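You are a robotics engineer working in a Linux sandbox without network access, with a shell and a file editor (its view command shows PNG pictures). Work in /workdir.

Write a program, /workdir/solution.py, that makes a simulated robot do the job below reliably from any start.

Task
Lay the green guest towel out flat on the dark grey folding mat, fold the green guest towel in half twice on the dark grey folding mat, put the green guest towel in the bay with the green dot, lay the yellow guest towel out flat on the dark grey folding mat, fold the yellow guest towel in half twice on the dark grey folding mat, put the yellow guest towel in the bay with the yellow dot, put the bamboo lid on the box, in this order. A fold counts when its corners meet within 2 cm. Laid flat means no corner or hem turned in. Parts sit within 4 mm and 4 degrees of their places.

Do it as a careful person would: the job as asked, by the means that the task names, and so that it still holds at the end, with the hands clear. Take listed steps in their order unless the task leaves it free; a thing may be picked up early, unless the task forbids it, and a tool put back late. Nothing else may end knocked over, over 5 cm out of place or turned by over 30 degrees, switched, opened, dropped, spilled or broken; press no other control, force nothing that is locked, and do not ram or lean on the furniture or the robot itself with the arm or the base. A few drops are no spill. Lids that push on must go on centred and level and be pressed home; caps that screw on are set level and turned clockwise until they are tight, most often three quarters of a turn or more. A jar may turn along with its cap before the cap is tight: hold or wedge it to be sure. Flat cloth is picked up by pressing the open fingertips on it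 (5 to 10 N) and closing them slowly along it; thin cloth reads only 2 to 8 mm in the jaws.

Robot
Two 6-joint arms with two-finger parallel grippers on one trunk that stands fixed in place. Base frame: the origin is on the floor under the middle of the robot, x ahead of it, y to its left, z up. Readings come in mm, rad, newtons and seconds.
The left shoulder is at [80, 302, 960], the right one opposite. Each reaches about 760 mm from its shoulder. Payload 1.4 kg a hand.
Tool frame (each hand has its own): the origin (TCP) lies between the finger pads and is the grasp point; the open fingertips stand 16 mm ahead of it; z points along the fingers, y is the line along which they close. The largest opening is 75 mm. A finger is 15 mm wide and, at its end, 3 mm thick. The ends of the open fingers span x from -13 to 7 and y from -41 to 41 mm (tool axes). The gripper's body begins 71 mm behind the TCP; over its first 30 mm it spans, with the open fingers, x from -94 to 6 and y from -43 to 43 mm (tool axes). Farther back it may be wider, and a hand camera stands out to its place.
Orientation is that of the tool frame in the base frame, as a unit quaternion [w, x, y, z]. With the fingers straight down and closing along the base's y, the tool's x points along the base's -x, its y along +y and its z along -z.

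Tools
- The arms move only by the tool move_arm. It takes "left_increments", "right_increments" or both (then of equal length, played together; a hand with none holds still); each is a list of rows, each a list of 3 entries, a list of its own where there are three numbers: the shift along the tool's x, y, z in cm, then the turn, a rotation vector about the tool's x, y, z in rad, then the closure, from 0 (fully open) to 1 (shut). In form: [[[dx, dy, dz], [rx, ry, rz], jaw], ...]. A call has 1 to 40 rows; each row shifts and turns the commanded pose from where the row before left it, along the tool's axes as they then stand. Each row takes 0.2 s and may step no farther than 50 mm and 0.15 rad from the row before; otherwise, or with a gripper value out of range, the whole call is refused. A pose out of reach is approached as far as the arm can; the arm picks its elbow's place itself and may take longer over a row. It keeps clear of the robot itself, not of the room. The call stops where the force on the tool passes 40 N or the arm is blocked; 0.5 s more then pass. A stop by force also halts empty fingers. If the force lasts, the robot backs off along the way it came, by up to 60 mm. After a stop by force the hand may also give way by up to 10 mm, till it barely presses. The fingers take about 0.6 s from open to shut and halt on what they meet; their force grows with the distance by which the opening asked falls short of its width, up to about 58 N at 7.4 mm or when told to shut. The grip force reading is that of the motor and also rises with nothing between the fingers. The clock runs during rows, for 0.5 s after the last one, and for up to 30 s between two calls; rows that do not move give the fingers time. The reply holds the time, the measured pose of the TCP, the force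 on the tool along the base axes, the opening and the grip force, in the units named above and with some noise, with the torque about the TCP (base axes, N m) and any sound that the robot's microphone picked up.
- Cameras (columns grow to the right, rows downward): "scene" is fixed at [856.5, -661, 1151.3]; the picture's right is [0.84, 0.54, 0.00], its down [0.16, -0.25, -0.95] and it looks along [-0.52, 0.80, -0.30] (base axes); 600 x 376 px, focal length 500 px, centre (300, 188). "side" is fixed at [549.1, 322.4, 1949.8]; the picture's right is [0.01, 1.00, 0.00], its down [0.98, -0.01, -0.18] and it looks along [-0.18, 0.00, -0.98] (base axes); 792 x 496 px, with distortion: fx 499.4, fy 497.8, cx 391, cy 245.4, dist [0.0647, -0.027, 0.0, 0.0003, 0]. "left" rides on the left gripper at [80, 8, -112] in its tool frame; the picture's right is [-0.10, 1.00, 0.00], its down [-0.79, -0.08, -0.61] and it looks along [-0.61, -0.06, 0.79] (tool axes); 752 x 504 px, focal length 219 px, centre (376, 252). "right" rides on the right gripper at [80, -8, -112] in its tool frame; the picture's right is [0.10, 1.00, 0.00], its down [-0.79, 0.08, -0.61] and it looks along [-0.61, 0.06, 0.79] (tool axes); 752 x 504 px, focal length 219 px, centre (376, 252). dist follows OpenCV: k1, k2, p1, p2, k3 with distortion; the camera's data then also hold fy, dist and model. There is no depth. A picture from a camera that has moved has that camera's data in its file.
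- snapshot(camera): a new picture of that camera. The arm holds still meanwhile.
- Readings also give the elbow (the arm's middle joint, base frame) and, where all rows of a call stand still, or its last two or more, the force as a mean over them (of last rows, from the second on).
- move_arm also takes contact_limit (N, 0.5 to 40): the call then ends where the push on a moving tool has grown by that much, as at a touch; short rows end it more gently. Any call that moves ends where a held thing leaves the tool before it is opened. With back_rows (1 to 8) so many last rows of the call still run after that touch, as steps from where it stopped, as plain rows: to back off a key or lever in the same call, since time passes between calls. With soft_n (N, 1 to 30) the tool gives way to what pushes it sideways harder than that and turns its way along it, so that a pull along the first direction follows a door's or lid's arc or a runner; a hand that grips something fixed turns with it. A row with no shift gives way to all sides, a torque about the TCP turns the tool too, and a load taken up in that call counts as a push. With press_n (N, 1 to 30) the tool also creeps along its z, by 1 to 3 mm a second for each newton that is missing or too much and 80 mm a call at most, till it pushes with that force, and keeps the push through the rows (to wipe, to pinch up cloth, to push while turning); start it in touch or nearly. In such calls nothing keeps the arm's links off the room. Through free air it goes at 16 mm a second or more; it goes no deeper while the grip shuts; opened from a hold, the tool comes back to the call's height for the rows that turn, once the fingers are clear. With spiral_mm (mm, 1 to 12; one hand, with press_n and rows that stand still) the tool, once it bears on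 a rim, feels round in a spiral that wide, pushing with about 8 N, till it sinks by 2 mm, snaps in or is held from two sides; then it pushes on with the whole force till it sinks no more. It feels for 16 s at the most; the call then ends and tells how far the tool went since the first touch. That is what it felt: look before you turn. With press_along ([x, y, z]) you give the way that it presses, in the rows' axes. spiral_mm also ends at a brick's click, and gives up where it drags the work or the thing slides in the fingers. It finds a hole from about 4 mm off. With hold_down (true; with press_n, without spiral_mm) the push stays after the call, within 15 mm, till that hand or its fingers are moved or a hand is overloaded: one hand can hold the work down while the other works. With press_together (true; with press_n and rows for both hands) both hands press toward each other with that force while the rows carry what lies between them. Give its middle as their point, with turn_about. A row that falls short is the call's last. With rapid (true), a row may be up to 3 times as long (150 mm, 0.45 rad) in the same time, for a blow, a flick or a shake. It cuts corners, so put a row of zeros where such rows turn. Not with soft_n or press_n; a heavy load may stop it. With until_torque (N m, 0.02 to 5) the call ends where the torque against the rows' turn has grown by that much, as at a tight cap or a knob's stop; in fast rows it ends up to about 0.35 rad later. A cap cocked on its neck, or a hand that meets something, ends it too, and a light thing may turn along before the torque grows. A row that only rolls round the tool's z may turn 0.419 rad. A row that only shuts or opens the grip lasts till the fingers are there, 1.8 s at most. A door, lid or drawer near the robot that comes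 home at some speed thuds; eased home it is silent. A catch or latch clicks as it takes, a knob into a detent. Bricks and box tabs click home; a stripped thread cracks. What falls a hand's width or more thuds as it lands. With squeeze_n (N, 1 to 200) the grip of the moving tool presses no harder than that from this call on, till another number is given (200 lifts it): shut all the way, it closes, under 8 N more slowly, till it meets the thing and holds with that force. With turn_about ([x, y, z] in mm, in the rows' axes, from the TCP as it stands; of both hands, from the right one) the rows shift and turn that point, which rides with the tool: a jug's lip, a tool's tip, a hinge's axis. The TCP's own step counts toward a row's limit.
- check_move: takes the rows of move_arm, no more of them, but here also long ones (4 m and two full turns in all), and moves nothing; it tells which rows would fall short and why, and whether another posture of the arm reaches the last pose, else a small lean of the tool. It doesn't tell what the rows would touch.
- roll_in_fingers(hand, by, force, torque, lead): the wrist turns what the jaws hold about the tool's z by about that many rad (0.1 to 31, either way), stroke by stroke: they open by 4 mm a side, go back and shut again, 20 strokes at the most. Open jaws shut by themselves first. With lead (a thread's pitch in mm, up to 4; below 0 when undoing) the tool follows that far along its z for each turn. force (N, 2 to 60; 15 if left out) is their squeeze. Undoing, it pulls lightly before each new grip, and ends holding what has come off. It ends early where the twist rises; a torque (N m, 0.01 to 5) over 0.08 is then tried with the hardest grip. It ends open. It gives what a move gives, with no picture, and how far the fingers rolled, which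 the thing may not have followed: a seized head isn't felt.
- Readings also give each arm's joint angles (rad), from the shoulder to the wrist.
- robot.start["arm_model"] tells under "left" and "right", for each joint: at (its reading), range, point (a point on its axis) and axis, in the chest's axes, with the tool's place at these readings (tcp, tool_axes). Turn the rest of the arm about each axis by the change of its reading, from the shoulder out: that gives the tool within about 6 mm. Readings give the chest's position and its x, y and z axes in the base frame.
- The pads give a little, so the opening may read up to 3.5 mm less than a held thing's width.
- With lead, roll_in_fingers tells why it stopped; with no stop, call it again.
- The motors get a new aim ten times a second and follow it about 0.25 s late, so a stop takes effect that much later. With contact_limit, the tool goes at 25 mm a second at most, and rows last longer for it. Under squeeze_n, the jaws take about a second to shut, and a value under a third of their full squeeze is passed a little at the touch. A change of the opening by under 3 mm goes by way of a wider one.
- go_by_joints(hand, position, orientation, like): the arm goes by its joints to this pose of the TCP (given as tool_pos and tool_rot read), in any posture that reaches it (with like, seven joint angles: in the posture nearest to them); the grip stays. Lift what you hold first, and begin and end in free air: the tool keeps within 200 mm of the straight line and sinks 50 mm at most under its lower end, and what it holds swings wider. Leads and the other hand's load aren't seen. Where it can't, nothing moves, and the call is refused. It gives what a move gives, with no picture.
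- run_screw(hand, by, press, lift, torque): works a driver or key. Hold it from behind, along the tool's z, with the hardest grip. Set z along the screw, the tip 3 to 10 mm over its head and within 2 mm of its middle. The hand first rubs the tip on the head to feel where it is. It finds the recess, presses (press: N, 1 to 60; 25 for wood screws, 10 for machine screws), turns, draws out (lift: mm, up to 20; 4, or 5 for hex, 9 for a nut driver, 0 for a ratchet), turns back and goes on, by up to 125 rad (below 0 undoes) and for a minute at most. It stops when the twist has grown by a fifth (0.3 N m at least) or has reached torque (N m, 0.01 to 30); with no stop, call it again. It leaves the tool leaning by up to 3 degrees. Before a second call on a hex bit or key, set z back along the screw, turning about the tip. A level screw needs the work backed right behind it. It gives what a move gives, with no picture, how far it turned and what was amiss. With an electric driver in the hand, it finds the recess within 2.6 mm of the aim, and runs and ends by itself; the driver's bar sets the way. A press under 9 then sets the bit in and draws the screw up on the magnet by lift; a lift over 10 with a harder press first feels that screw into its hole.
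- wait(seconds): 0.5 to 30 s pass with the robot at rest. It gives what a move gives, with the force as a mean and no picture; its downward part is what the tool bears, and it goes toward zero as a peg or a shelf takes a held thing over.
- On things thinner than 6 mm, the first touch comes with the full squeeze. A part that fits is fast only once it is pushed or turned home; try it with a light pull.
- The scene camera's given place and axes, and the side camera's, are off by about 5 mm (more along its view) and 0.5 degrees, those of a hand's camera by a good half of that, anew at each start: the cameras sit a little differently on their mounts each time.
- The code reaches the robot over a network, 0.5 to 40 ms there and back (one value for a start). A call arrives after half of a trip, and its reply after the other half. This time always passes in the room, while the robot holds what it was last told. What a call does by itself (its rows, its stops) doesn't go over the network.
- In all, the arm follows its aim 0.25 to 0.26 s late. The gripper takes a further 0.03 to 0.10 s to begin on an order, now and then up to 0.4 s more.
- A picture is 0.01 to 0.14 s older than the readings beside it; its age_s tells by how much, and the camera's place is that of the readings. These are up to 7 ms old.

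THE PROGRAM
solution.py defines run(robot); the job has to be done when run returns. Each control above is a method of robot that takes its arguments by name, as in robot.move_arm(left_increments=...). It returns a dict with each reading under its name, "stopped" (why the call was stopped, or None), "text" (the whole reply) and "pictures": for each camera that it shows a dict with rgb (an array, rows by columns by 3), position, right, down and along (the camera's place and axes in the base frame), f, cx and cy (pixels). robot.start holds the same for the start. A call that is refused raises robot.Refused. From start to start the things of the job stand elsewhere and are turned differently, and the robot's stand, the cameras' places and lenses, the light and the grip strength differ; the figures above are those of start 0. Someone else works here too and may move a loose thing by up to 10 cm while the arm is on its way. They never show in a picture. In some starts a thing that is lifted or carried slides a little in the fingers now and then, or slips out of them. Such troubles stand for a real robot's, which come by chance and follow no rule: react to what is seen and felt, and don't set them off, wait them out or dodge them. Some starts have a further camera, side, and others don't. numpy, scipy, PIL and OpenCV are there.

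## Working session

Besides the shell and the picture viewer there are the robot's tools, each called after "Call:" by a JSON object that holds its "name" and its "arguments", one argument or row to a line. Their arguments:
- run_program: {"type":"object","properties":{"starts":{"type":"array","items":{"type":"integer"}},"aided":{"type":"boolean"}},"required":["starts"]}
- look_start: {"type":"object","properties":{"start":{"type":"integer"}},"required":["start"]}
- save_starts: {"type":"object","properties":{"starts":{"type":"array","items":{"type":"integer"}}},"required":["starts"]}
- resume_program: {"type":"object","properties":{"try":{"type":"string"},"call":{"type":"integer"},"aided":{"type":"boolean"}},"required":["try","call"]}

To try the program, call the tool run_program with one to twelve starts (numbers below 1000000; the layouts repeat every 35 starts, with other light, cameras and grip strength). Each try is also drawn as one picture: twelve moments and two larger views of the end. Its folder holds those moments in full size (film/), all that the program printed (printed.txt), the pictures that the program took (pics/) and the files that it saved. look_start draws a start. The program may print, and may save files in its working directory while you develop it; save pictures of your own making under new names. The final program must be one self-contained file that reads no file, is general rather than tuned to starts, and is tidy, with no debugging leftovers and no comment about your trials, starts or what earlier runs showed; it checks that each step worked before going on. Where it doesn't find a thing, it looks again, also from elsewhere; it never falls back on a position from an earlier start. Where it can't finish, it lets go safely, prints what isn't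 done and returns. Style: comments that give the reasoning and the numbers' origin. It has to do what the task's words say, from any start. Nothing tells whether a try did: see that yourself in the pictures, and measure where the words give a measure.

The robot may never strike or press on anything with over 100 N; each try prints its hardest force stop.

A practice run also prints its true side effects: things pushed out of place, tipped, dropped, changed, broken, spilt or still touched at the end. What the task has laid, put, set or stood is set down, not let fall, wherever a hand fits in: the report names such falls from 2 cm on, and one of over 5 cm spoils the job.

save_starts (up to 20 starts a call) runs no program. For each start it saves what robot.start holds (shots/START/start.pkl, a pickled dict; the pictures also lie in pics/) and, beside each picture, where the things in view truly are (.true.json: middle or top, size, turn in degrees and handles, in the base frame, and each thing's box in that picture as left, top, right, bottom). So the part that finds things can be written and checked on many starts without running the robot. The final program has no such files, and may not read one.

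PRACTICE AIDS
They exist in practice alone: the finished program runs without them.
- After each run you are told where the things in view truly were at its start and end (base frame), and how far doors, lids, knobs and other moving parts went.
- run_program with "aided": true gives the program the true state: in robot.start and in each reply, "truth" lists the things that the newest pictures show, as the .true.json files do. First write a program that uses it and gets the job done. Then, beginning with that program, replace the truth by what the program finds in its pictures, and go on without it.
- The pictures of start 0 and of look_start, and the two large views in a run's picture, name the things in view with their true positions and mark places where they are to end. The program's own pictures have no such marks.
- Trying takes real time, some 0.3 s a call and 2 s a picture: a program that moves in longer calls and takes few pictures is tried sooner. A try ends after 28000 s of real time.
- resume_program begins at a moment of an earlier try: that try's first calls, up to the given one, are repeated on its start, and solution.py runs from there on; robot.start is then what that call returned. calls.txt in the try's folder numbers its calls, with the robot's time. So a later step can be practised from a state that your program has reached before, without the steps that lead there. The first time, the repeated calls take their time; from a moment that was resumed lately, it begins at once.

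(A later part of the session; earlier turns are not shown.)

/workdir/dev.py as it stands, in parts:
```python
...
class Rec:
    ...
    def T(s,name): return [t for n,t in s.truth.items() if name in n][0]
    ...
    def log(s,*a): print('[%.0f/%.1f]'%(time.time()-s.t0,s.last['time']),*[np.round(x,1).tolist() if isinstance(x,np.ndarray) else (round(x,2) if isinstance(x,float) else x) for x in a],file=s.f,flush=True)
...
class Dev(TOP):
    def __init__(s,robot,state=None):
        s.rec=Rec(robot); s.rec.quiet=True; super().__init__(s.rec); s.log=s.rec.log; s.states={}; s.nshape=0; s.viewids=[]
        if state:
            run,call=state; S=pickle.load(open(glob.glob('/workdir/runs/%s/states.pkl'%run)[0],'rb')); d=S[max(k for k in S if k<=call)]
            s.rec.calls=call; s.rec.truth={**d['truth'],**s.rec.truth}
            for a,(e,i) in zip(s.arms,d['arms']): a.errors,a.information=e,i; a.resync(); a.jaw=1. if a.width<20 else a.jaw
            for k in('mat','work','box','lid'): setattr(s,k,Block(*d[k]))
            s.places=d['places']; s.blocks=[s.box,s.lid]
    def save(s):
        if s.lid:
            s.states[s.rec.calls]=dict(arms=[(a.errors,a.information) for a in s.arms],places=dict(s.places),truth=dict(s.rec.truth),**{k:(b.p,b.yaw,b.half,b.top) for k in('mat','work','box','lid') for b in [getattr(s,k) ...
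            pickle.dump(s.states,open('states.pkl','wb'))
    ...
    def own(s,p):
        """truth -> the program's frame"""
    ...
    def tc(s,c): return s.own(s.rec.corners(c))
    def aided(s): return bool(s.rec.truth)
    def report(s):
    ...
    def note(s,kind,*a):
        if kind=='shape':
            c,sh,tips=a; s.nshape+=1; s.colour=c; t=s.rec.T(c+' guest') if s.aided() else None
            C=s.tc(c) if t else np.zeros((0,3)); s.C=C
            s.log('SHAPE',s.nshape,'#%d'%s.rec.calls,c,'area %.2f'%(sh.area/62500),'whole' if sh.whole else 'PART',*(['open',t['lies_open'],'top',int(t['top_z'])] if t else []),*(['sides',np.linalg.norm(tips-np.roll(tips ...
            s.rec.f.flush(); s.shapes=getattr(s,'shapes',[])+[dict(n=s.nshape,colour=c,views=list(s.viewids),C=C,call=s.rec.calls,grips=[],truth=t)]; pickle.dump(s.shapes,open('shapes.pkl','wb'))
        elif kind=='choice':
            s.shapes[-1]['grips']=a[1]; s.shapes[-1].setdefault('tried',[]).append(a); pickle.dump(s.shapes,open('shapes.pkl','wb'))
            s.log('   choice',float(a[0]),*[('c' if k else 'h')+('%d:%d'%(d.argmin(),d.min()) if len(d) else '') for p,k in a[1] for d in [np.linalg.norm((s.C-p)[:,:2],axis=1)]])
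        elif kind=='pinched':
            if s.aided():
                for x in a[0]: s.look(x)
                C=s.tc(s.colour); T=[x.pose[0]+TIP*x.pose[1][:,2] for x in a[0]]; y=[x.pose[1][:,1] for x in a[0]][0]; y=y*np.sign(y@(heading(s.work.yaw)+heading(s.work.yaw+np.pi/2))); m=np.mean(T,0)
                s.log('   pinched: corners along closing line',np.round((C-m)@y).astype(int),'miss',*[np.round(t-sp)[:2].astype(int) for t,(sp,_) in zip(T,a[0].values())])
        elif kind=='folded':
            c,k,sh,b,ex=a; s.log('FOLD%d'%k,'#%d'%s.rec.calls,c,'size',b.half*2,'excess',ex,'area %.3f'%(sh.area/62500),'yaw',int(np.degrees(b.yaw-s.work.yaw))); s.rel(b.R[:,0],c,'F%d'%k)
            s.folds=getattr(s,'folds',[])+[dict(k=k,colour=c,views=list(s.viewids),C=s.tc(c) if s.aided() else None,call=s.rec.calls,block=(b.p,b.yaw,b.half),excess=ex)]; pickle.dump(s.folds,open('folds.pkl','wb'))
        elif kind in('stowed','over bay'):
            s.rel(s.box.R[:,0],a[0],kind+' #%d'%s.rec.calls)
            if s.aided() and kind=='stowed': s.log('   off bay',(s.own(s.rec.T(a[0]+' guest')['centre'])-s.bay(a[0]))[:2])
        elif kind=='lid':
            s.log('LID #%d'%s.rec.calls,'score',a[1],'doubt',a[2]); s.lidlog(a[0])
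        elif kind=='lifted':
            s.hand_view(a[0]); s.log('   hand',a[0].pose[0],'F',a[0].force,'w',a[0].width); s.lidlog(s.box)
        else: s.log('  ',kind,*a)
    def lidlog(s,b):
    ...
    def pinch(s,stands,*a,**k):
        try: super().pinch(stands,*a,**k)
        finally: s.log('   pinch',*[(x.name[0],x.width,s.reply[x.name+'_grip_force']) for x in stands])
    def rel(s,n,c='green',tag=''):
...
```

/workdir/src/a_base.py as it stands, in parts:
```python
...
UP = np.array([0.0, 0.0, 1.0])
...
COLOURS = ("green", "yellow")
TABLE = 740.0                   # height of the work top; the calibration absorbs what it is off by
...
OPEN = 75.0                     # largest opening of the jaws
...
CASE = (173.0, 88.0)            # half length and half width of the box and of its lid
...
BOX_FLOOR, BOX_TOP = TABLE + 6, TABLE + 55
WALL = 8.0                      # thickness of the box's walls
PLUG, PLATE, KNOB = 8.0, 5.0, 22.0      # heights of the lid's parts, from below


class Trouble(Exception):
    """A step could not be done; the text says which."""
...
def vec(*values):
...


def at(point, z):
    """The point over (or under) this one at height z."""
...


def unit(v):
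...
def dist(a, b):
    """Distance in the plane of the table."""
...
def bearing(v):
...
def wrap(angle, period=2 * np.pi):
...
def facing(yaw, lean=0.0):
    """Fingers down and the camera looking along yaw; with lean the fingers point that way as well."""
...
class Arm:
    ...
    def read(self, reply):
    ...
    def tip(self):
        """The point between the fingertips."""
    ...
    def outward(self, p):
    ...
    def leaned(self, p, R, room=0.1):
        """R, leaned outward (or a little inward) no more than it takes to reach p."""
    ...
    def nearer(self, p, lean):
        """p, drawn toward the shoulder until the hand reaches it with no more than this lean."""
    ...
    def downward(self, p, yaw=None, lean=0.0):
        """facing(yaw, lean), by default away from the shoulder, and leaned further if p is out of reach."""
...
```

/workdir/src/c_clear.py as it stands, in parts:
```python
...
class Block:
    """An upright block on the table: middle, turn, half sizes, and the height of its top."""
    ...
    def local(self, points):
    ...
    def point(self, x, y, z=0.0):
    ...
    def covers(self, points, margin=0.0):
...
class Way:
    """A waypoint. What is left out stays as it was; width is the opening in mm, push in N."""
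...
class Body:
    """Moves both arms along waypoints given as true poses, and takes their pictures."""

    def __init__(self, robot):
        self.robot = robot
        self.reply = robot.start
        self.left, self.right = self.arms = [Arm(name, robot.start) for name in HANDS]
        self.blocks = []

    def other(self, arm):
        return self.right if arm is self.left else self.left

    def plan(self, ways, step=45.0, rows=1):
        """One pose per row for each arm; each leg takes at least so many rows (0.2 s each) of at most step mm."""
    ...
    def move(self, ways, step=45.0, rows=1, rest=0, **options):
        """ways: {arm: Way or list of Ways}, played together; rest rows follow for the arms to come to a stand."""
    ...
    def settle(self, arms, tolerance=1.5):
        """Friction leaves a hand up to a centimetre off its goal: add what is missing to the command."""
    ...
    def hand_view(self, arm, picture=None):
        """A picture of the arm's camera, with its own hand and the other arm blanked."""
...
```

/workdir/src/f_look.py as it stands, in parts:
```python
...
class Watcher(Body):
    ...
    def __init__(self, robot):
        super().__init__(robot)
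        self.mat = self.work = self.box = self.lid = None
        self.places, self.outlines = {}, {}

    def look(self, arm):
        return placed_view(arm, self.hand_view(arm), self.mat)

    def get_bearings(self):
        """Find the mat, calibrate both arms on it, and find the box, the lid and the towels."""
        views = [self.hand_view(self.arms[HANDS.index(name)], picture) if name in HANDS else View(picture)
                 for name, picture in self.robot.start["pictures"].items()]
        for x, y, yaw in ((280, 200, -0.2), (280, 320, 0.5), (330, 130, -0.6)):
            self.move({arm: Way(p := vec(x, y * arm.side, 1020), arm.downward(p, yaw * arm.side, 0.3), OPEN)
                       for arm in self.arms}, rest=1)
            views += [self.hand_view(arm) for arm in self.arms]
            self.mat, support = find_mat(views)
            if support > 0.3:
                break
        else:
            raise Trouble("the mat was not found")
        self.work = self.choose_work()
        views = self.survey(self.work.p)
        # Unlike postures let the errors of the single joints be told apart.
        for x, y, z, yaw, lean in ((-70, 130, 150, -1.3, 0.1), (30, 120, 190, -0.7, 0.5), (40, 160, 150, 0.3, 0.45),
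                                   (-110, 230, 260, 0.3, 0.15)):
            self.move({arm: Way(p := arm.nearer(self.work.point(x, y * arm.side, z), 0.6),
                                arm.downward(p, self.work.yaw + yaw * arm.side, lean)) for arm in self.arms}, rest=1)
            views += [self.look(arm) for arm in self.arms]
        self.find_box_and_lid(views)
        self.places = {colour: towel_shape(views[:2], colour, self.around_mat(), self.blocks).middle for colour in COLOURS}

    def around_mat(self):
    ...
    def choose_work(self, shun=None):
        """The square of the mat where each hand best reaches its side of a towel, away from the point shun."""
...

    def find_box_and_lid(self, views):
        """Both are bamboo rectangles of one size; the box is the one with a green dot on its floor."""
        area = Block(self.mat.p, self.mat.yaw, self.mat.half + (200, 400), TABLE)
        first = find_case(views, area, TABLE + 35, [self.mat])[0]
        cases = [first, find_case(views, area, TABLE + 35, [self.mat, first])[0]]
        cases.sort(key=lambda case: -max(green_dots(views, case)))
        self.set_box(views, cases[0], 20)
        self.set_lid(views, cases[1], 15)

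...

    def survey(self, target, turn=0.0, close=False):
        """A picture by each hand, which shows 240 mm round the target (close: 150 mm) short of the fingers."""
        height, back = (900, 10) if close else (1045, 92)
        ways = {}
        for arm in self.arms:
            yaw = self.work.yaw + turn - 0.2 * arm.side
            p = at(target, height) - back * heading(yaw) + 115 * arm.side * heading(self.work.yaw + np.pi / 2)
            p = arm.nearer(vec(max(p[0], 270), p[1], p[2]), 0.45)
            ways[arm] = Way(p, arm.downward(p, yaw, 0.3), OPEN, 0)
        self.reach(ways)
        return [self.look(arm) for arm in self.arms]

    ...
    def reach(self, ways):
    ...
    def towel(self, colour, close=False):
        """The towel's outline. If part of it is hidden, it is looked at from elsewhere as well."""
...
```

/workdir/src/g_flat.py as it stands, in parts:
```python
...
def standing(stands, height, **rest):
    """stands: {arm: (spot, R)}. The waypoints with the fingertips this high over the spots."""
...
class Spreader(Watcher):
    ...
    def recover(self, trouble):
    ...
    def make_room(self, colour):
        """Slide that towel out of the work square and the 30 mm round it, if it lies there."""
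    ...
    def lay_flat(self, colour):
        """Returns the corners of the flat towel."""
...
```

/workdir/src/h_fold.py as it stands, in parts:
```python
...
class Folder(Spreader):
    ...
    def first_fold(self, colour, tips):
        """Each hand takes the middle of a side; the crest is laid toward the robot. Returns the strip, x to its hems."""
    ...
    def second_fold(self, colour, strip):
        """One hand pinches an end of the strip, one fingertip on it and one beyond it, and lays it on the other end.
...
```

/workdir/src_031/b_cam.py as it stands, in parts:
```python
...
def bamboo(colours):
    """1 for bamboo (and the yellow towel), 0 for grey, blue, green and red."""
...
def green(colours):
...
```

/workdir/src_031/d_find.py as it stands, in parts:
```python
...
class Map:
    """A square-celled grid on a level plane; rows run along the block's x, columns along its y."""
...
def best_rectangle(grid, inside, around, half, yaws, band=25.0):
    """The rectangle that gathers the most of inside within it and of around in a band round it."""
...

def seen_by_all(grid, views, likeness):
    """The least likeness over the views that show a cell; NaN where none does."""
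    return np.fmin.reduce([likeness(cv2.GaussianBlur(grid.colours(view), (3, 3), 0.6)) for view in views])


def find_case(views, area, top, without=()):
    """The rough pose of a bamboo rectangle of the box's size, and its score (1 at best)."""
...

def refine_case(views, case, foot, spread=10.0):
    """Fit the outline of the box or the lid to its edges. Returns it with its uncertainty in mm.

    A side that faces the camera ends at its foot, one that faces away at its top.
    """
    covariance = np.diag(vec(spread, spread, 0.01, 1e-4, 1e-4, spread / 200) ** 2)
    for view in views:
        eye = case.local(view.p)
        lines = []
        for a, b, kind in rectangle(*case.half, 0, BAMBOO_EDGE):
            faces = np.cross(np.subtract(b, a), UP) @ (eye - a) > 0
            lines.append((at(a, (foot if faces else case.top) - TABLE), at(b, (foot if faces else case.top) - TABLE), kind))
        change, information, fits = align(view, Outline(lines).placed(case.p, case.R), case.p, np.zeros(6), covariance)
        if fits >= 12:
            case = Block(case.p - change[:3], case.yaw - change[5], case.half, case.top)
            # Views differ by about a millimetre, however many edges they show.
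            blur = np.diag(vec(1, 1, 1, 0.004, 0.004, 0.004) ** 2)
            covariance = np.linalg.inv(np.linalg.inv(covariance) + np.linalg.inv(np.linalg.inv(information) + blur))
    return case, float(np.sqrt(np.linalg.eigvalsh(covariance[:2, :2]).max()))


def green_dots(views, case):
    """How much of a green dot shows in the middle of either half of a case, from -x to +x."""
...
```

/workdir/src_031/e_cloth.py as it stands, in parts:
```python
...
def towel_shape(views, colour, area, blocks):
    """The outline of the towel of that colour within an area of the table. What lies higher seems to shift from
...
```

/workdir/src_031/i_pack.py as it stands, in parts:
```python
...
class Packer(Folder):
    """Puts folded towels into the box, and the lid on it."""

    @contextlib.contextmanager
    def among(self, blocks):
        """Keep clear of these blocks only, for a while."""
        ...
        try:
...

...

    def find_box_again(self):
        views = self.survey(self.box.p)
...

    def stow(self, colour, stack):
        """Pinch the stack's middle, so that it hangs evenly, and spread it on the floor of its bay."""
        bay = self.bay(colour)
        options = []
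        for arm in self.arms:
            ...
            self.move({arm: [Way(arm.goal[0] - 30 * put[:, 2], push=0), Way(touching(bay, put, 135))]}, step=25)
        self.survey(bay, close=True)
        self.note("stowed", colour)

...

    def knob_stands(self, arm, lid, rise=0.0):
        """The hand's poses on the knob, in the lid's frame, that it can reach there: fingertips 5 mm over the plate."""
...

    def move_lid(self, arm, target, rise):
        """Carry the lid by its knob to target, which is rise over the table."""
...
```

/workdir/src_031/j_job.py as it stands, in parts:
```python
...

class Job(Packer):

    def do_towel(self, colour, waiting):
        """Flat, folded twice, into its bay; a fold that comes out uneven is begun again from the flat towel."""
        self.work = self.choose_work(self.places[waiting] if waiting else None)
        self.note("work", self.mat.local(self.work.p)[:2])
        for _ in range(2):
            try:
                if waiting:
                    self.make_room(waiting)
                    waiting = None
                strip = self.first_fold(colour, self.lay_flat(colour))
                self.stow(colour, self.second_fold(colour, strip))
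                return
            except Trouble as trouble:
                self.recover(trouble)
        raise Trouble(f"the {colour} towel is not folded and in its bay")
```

```bash
cd /workdir; python - <<'E'
def load(f):
    global s,F; F=f; s=open(f).read()
def save(): open(F,'w').write(s)
def rep(a,b,new):
    global s
    i=s.index(a); j=s.index(b,i) if b else len(s)
    s=s[:i]+new+s[j:]
load('src/d_find.py')
rep('def seen_by_all','def refine_case','''def find_case(views, area, top, without=(), flat=False):
    """The rough pose of a bamboo rectangle of the box's size, and its score (1 at best).

    The walls of the box seem to lean differently in each view, so only what all views take for bamboo counts;
    for the flat lid it is what most of them do.
    """
    grid = Map(Block(area.p, area.yaw, area.half, top), 4.0)
    colours = [cv2.GaussianBlur(grid.colours(view), (3, 3), 0.6) for view in views]
    wood = np.ma.masked_invalid([np.maximum(bamboo(c), 0.6 * green(c)) for c in colours])
    wood = (np.ma.median(wood, 0) if flat else wood.min(0)).filled(np.nan)
    inside, around = np.nan_to_num(2 * wood - 1), np.nan_to_num(0.5 - wood)
    for block in without:
        inside[block.covers(grid.points, -20)] = -1
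    score, middle, yaw = best_rectangle(grid, inside, around, CASE, area.yaw + np.radians(np.arange(-90, 90, 3)))
    return Block(middle, yaw, CASE, top), score


''')
save()
load('src/f_look.py')
s=s.replace('''        self.find_box_and_lid(views)
        self.places = {colour: towel_shape(views[:2], colour, self.around_mat(), self.blocks).middle for colour in COLOURS}
''','''        for side in (0, 1, -1):
            if side:
                views += self.survey(self.mat.point(0, 300 * side))
            with contextlib.suppress(Trouble):
                self.find_box_and_lid(views)
                break
        else:
            raise Trouble("the box and its lid were not found")
        for colour in COLOURS:
            self.places[colour] = self.mat.p
            with contextlib.suppress(Trouble):
                self.places[colour] = towel_shape(views[:2], colour, self.around_mat(), self.blocks).middle
''')
rep('    def find_box_and_lid','    def survey','''    def whole_table(self):
        return Block(self.mat.p, self.mat.yaw, self.mat.half + (200, 400), TABLE)

    def find_box_and_lid(self, views):
        """Both are bamboo rectangles of one size; the box is the one with a green dot on its floor."""
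        guess = find_case(views, self.whole_table(), BOX_SEEN, [self.mat])[0]
        if max(green_dots(views, guess)) < 0.3:
            guess = find_case(views, self.whole_table(), BOX_SEEN, [self.mat, guess])[0]
        box = refine_case(views, Block(guess.p, guess.yaw, CASE, BOX_TOP), TABLE, 20)[0]
        dots = green_dots(views, box)
        if max(dots) < 0.3:
            raise Trouble("the box with its dots was not found")
        self.box = Block(box.p, box.yaw + np.pi * (dots[1] > dots[0]), CASE, BOX_TOP)        # green lies toward -x
        self.lid = self.lid_in(views, self.whole_table(), 0, [self.mat, self.box])

    def box_in(self, views):
        """The box near where it was last seen; its dots may be covered by now."""
        area = Block(self.box.p, self.box.yaw, (330, 250), TABLE)
        guess, score = find_case(views, area, BOX_SEEN)
        if score < 0.6:
            raise Trouble("the box was not found")
        yaw = self.box.yaw + wrap(guess.yaw - self.box.yaw, np.pi)
        box, doubt = refine_case(views, Block(guess.p, yaw, CASE, BOX_TOP), TABLE, 12)
        self.note("box", box, score, doubt)
        if doubt > 2.5:
            raise Trouble("the box's edges were not found")
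        return box

    def lid_in(self, views, area, rise, without):
        """The lid within an area; rise is the height of what it lies on."""
        guess, score = find_case(views, area, TABLE + rise + PLUG + PLATE, without, flat=True)
        lid, doubt = refine_case(views, guess, TABLE + rise + PLUG, 8)
        self.note("lid", lid, score, doubt)
        if score < 0.55 or doubt > 2.5:
            raise Trouble("the lid was not found")
        return lid

''')
s=s.replace('''        self.places, self.outlines = {}, {}
''','''        self.places, self.outlines = {}, {}
        self.obstacles = None

    @property
    def blocks(self):
        """What the hands must keep clear of."""
        return [block for block in (self.box, self.lid) if block] if self.obstacles is None else self.obstacles

    @contextlib.contextmanager
    def among(self, blocks):
        """Keep clear of these blocks only, for a while."""
        self.obstacles = blocks
        try:
            yield
        finally:
            self.obstacles = None
''')
save()
load('src/c_clear.py')
s=s.replace('''    """Moves both arms along waypoints given as true poses, and takes their pictures."""

''','''    """Moves both arms along waypoints given as true poses, and takes their pictures."""

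    blocks = ()

''').replace("        self.blocks = []\n","")
save()
load('src/a_base.py')
s=s.replace('WALL = 8.0 ','BOX_SEEN = TABLE + 35           # the height at which views of the box\'s walls agree best\nWALL = 8.0 ')
s=s.replace('''from below
''','''from below
SEAT = BOX_TOP - TABLE - PLUG           # how far the lid is over the table when it sits on the box
''')
save()
load('src/i_pack.py')
rep('    @contextlib.contextmanager','    def bay','')
rep('    def find_box_again','    def stow','''    def find_box(self):
        views = []
        for turn in (0, 0.35, -0.35):
            views += self.survey(self.box.p, turn)
            with contextlib.suppress(Trouble):
                self.box = self.box_in(views)
                return
        raise Trouble("the box was not found")

''')
s=s.replace('''        bay = self.bay(colour)
        options = []''','''        self.find_box()
        bay = self.bay(colour)
        options = []''')
s=s.replace('''        self.look(arm)
        self.note("over bay", colour)''','''        self.note("over bay", colour, self.look(arm))''')
rep('''        self.survey(bay, close=True)''','    def knob_stands','''        self.note("stowed", colour, self.survey(bay, close=True))
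        self.outlines.pop(colour)

    def find_lid(self, rise=0.0):
        """Look at the lid from above and from the side; if it is not where it was, over the whole table."""
        arm = min(self.arms, key=lambda arm: dist(self.lid.p, arm.foot))
        views = []
        for x, y, z, yaw, lean in ((-20, -90 * arm.side, 230, 0.5 * arm.side, 0.3), (-10, 0, 200, 0, 0.25)):
            p = at(self.lid.p, TABLE + z + rise) + self.work.R @ vec(x, y, 0)
            p = arm.nearer(vec(max(p[0], 280), p[1], p[2]), 0.6)
            self.reach({arm: Way(p, arm.downward(p, self.work.yaw + yaw, lean), OPEN, 0)})
            views.append(self.look(arm))
        try:
            self.lid = self.lid_in(views, Block(self.lid.p, self.lid.yaw, (320, 240), TABLE), rise, [] if rise else [self.box])
        except Trouble:
            if rise:
                raise
            views = [view for y in (-250, 0, 250) for view in self.survey(self.mat.point(0, y))]
            self.lid = self.lid_in(views, self.whole_table(), 0, [self.box])

''')
rep('    def move_lid',None,'''    def lid_grip(self, rise, target, target_rise):
        """The arm and its pose on the knob with which the lid can be taken to target; None if no arm reaches both."""
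        options = [(abs(lean - 0.1) + dist(target.p, arm.foot) / 1000, arm, p, R, goal) for arm in self.arms
                   for lean, p, R in self.knob_stands(arm, self.lid, rise)
                   for goal in (target, Block(target.p, target.yaw + np.pi, CASE, target.top))
                   if any(np.allclose(R, other) for _, _, other in self.knob_stands(arm, goal, target_rise))]
        return min(options, key=lambda option: option[0])[1:] if options else None

    def move_lid(self, rise, target, target_rise):
        """Carry the lid by its knob, low over the table, from rise to target. False if no arm reaches both."""
        grip = self.lid_grip(rise, target, target_rise)
        if grip is None:
            return False
        arm, p, R, goal = grip
        start = self.lid

        def holding(lid, height, **rest):
            return {arm: Way(lid.point(*p) + UP * height, lid.R @ R, **rest)}

        def beside_box(lid):
            """Next to the box, on the side where that lid is."""
            return Block(self.box.point(0, np.sign(self.box.local(lid.p)[1]) * (2 * CASE[1] + 35)), goal.yaw, CASE, TABLE)

        with self.among([]):
            self.reach(holding(start, rise + 70, width=50))
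            self.look(arm)
            self.move(holding(start, rise + 25), step=25)
            self.settle([arm], 1.0)
            self.move(holding(start, rise), rows=3)
            self.settle([arm], 1.5)
            self.move({arm: Way(width=0)}, rest=1)
            self.note("knob", arm.width)
            if not 12 < arm.width < 28:
                raise Trouble("the knob is not in the fingers")
            try:
                # The arm sags by some 12 mm under the lid.
                self.move(holding(start, rise + 35), step=15)
                if rise:
                    self.move(holding(beside_box(goal), rise + 35), step=20)
                if target_rise:
                    self.move(holding(beside_box(start), 35), step=25)
                    self.move(holding(beside_box(start), target_rise + 35), step=15)
                self.move(holding(goal, target_rise + 35), step=20, rest=1)
                self.settle([arm], 1.0)
                self.look(arm)
                self.note("lifted", arm)
                self.move(holding(goal, target_rise + PLUG + 4), step=10)
                self.settle([arm], 0.7)
                self.note("lifted", arm)
                self.move(holding(goal, target_rise, push=15 if target_rise else 3), rows=5, rest=1)
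                self.note("lifted", arm)
            finally:
                # Wherever the carrying ended, the lid is under the hand.
                held_p, held_R = arm.pose
                turn = held_R @ R.T
                self.lid = Block(held_p - turn @ p, bearing(turn[:, 0]), CASE, TABLE + PLUG + PLATE)
                self.lid.top += SEAT * self.box.covers(self.lid.p)
            self.move({arm: Way(width=50, push=0)}, rest=1)
            self.move(holding(goal, target_rise + 70), step=25)
        return True

    def press_lid(self):
        """Press either end of the lid home with the fingertips. Returns how far each end stands over its seat."""
        heights = []
        seated = BOX_TOP + PLATE - TABLE
        for x in (-130, 130):
            spot = self.box.point(x, 0)
            arm = min(self.arms, key=lambda arm: dist(spot, arm.foot))
            while spot[0] < 285:        # nearer than this, the hand would meet the robot
                spot = spot + 5 * unit(self.box.p - spot)
            stands = {arm: (spot, arm.leaned(at(spot, BOX_TOP + 70), facing(arm.outward(spot), 0.1), 0.3))}
            self.reach(standing(stands, seated + 55, width=0, push=0))
            self.look(arm)
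            with self.among([]):
                self.move(standing(stands, seated + 15), step=25)
                self.move(standing(stands, seated + 3, push=12), rows=4, rest=1)
                heights.append(arm.tip[2] - TABLE - seated)
                self.move(standing(stands, seated + 55, push=0), rows=3)
        self.note("pressed", *heights)
        return heights

    def lid_sits(self):
        heights = self.press_lid()
        self.find_lid(SEAT)
        # A lid whose plug is on the rim stands 8 mm higher.
        return max(heights) < 4.5 and dist(self.lid.p, self.box.p) < 4 and abs(wrap(self.lid.yaw - self.box.yaw, np.pi)) < 0.04

    def put_lid_on(self):
        """Where no arm reaches both the lid and the box, or the lid does not sit, it goes by way of the mat."""
        stopover = Block(self.work.p, self.box.yaw, CASE, TABLE)
        for _ in range(8):
            try:
                if self.box.covers(self.lid.p):
                    if self.lid_sits():
                        return
                    self.move_lid(SEAT, stopover, 0)
                    continue
                self.find_lid()
                if self.lid_grip(0, self.box, SEAT):
                    self.find_box()
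                if not (self.move_lid(0, self.box, SEAT) or self.move_lid(0, stopover, 0)):
                    break
            except Trouble as trouble:
                self.recover(trouble)
        raise Trouble("the lid is not on the box")
''')
save()
load('src/j_job.py')
rep('class Job',None,'''class Job(Packer):

    def do_towel(self, colour, waiting):
        """Flat, folded twice, into its bay; a fold that comes out uneven is begun again from the flat towel."""
        for _ in range(4):
            try:
                self.work = self.choose_work(self.places[waiting] if waiting else None)
                self.note("work", self.mat.local(self.work.p)[:2])
                if waiting:
                    self.make_room(waiting)
                strip = self.first_fold(colour, self.lay_flat(colour))
                self.stow(colour, self.second_fold(colour, strip))
                return
            except Trouble as trouble:
                self.recover(trouble)
        raise Trouble(f"the {colour} towel is not folded and in its bay")

    def work_through(self):
        steps = [("finding the mat, the box and the lid", self.get_bearings),
                 ("the green towel", lambda: self.do_towel("green", "yellow")),
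                 ("the yellow towel", lambda: self.do_towel("yellow", None)),
                 ("the lid", self.put_lid_on)]
        for k, (_, step) in enumerate(steps):
            try:
                step()
            except Trouble as trouble:
                self.recover(trouble)
                print(f"Stopped: {trouble}. Not done: {', '.join(name for name, _ in steps[k:])}.")
                break
        with contextlib.suppress(Trouble):
            self.reach({})


def run(robot):
    Job(robot).work_through()
''')
save()
load('dev.py')
s=s.replace("s.places=d['places']; s.blocks=[s.box,s.lid]","s.places=d['places']")
s=s.replace("        elif kind=='lid':\n","""        elif kind=='room':
            s.log('ROOM #%d'%s.rec.calls,a[0],'area %.2f'%(a[1].area/62500),'depth',float(a[2])); s.shapes=getattr(s,'shapes',[])+[dict(n=0,colour=a[0],views=list(s.viewids),C=s.tc(a[0]) if s.aided() else np.zeros((0,3)),middle=a[1].middle,call=s.rec.calls,grips=[])]
        elif kind=='end':
            arm,way,flap,d=a; s.log('   end',arm.name,'way',int(round(way@s.work.R[:,1])),'flap',float(flap),'moved',float(d@way),'z',float(arm.tip[2]-740))
        elif kind=='box':
            s.log('BOX #%d'%s.rec.calls,'score',a[1],'doubt',a[2],'moved',(a[0].p-s.box.p)[:2],*(['est-true',(a[0].p-s.own(s.rec.T('towel box')['centre']))[:2]] if s.aided() else []))
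        elif kind=='lid':
""")
s=s.replace("s.lidlog(a[0])","s.box and s.lidlog(a[0])")
s=s.replace("s.hand_view(a[0]); s.log('   hand'","s.aided() and s.hand_view(a[0]); s.log('   hand'")
s=s.replace("        try: super().pinch(stands,*a,**k)","        try: return super().pinch(stands,*a,**k)")
s=s.replace("*(['sides',np.linalg.norm(tips-np.roll(tips,1,0),axis=1).astype(int),'diag',int(dist(tips[0],tips[2])),int(dist(tips[1],tips[3]))] if tips is not None else []))",
 "*(['far-left-near-right',np.linalg.norm(q-np.roll(q,1,0),axis=1).astype(int),'diag',int(dist(q[0],q[2])),int(dist(q[1],q[3]))] if tips is not None and (q:=np.roll(tips,-int(np.argmax(s.work.local(tips)@vec(1,1,0))),0)) is not None else []),'at',s.work.local(sh.middle)[:2].astype(int))")
s=s.replace("call=s.rec.calls,grips=[],truth=t)]","call=s.rec.calls,grips=[],truth=t,middle=sh.middle)]")
s=s.replace("    def save(s):","""    lay_step=30
    def laying_path(s,*a): return laying_path(*a)
    def get_bearings(s): super().get_bearings(); s.report()
    def save(s):""")
s=s.replace("            s.rel(s.box.R[:,0],a[0],kind+' #%d'%s.rec.calls)\n","""            s.rel(s.box.R[:,0],a[0],kind+' #%d'%s.rec.calls)
            s.folds=getattr(s,'folds',[])+[dict(k=3 if kind=='stowed' else 4,colour=a[0],views=list(s.viewids[-2:]),C=s.tc(a[0]) if s.aided() else None,call=s.rec.calls,block=(s.bay(a[0]),s.work.yaw,(80,80)),excess=0)]; pickle.dump(s.folds,open('folds.pkl','wb'))
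""")
save()
E
cat > solution.py <<'E'
import sys; sys.path.insert(0,'/workdir')
from dev import *
def run(robot):
    Dev(robot).work_through()
E
python -c "import dev"
```

```text
(no output)
```

Call:
{"name": "run_program", "arguments": {
  "starts": [12,16],
  "aided": true
}}

```text
start 12: the program ran to its end; ended at 533 s after 432 calls; force stops 0; side effects: none; picture: runs/040_start12/film.png
truly, at the start (base frame, mm): green guest towel middle [467.0, 138.0, 758.0], its own corners [[479.0, 223.0, 744.0], [393.0, 141.0, 743.0], [461.0, 18.0, 743.0], [590.0, 205.0, 765.0]], 44% lying open; dark grey folding mat top [465.0, -45.0, 740.0], turned -90.0 degrees; bay with the green dot top [385.0, 315.0, 746.0], turned -90.0 degrees; yellow guest towel middle [396.0, -152.0, 754.0], its own corners [[438.0, -141.0, 743.0], [363.0, -215.0, 743.0], [279.0, -67.0, 743.0], [527.0, -76.0, 743.0]], 53% lying open; bay with the yellow dot top [555.0, 315.0, 746.0], turned -90.0 degrees; bamboo lid middle [467.0, -388.0, 758.0], turned -90.0 degrees; bamboo towel box middle [470.0, 315.0, 767.0], turned -90.0 degrees
truly, at the end (base frame, mm): green guest towel middle [390.0, 314.0, 759.0], its own corners [[439.0, 241.0, 778.0], [439.0, 277.0, 778.0], [436.0, 248.0, 749.0], [458.0, 256.0, 762.0]], 27% lying open; dark grey folding mat top [465.0, -45.0, 740.0], turned -90.0 degrees; bay with the green dot top [385.0, 315.0, 746.0], turned -90.0 degrees; yellow guest towel middle [559.0, 309.0, 762.0], its own corners [[605.0, 361.0, 768.0], [576.0, 375.0, 753.0], [590.0, 378.0, 749.0], [609.0, 383.0, 773.0]], 27% lying open; bay with the yellow dot top [555.0, 315.0, 746.0], turned -90.0 degrees; bamboo lid middle [470.0, 315.0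, 804.0], turned -90.0 degrees; bamboo towel box middle [470.0, 315.0, 767.0], turned -90.0 degrees; red t-shirt middle [480.0, 578.0, 770.0], its own corners (two of the hem, then the upper outer ends) [[433.0, 743.0, 750.0], [497.0, 658.0, 810.0], [608.0, 621.0, 751.0], [381.0, 671.0, 782.0]], the middle of its top edge [543.0, 428.0, 752.0], 19% lying open

start 16: the program ran to its end; ended at 1256 s after 1003 calls; force stops 1, the hardest at 48 N; side effects: none; picture: runs/040_start16/film.png
truly, at the start (base frame, mm): green guest towel middle [482.0, -7.0, 758.0], its own corners [[488.0, 44.0, 743.0], [410.0, 9.0, 743.0], [466.0, -117.0, 743.0], [609.0, 56.0, 769.0]], 41% lying open; dark grey folding mat top [465.0, -145.0, 740.0], turned -90.0 degrees; bay with the green dot top [385.0, 215.0, 746.0], turned -90.0 degrees; yellow guest towel middle [455.0, -296.0, 755.0], its own corners [[509.0, -290.0, 743.0], [410.0, -348.0, 743.0], [443.0, -226.0, 749.0], [566.0, -202.0, 743.0]], 43% lying open; bay with the yellow dot top [555.0, 215.0, 746.0], turned -90.0 degrees; bamboo lid middle [454.0, -482.0, 758.0], turned -93.0 degrees; bamboo towel box middle [470.0, 215.0, 767.0], turned -90.0 degrees
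truly, at the end (base frame, mm): green guest towel middle [418.0, -43.0, 758.0], its own corners [[478.0, -166.0, 782.0], [472.0, -160.0, 759.0], [463.0, 90.0, 745.0], [479.0, 76.0, 749.0]], 48% lying open; dark grey folding mat top [465.0, -145.0, 740.0], turned -90.0 degrees; bay with the green dot top [385.0, 215.0, 746.0], turned -90.0 degrees; yellow guest towel middle [441.0, -125.0, 761.0], its own corners [[399.0, -150.0, 771.0], [511.0, -105.0, 743.0], [349.0, -114.0, 744.0], [484.0, -154.0, 779.0]], 26% lying open; bay with the yellow dot top [555.0, 215.0, 746.0], turned -90.0 degrees; bamboo lid middle [454.0, -482.0, 758.0], turned -93.0 degrees; red t-shirt middle [480.0, 478.0, 770.0], its own corners (two of the hem, then the upper outer ends) [[432.0, 643.0, 750.0], [497.0, 558.0, 810.0], [608.0, 521.0, 751.0], [381.0, 571.0, 782.0]], the middle of its top edge [543.0, 328.0, 752.0], 19% lying open; bamboo towel box middle [470.0, 215.0, 767.0], turned -90.0 degrees
Stopped: the green towel is not folded and in its bay. Not done: the green towel, the yellow towel, the lid.
```

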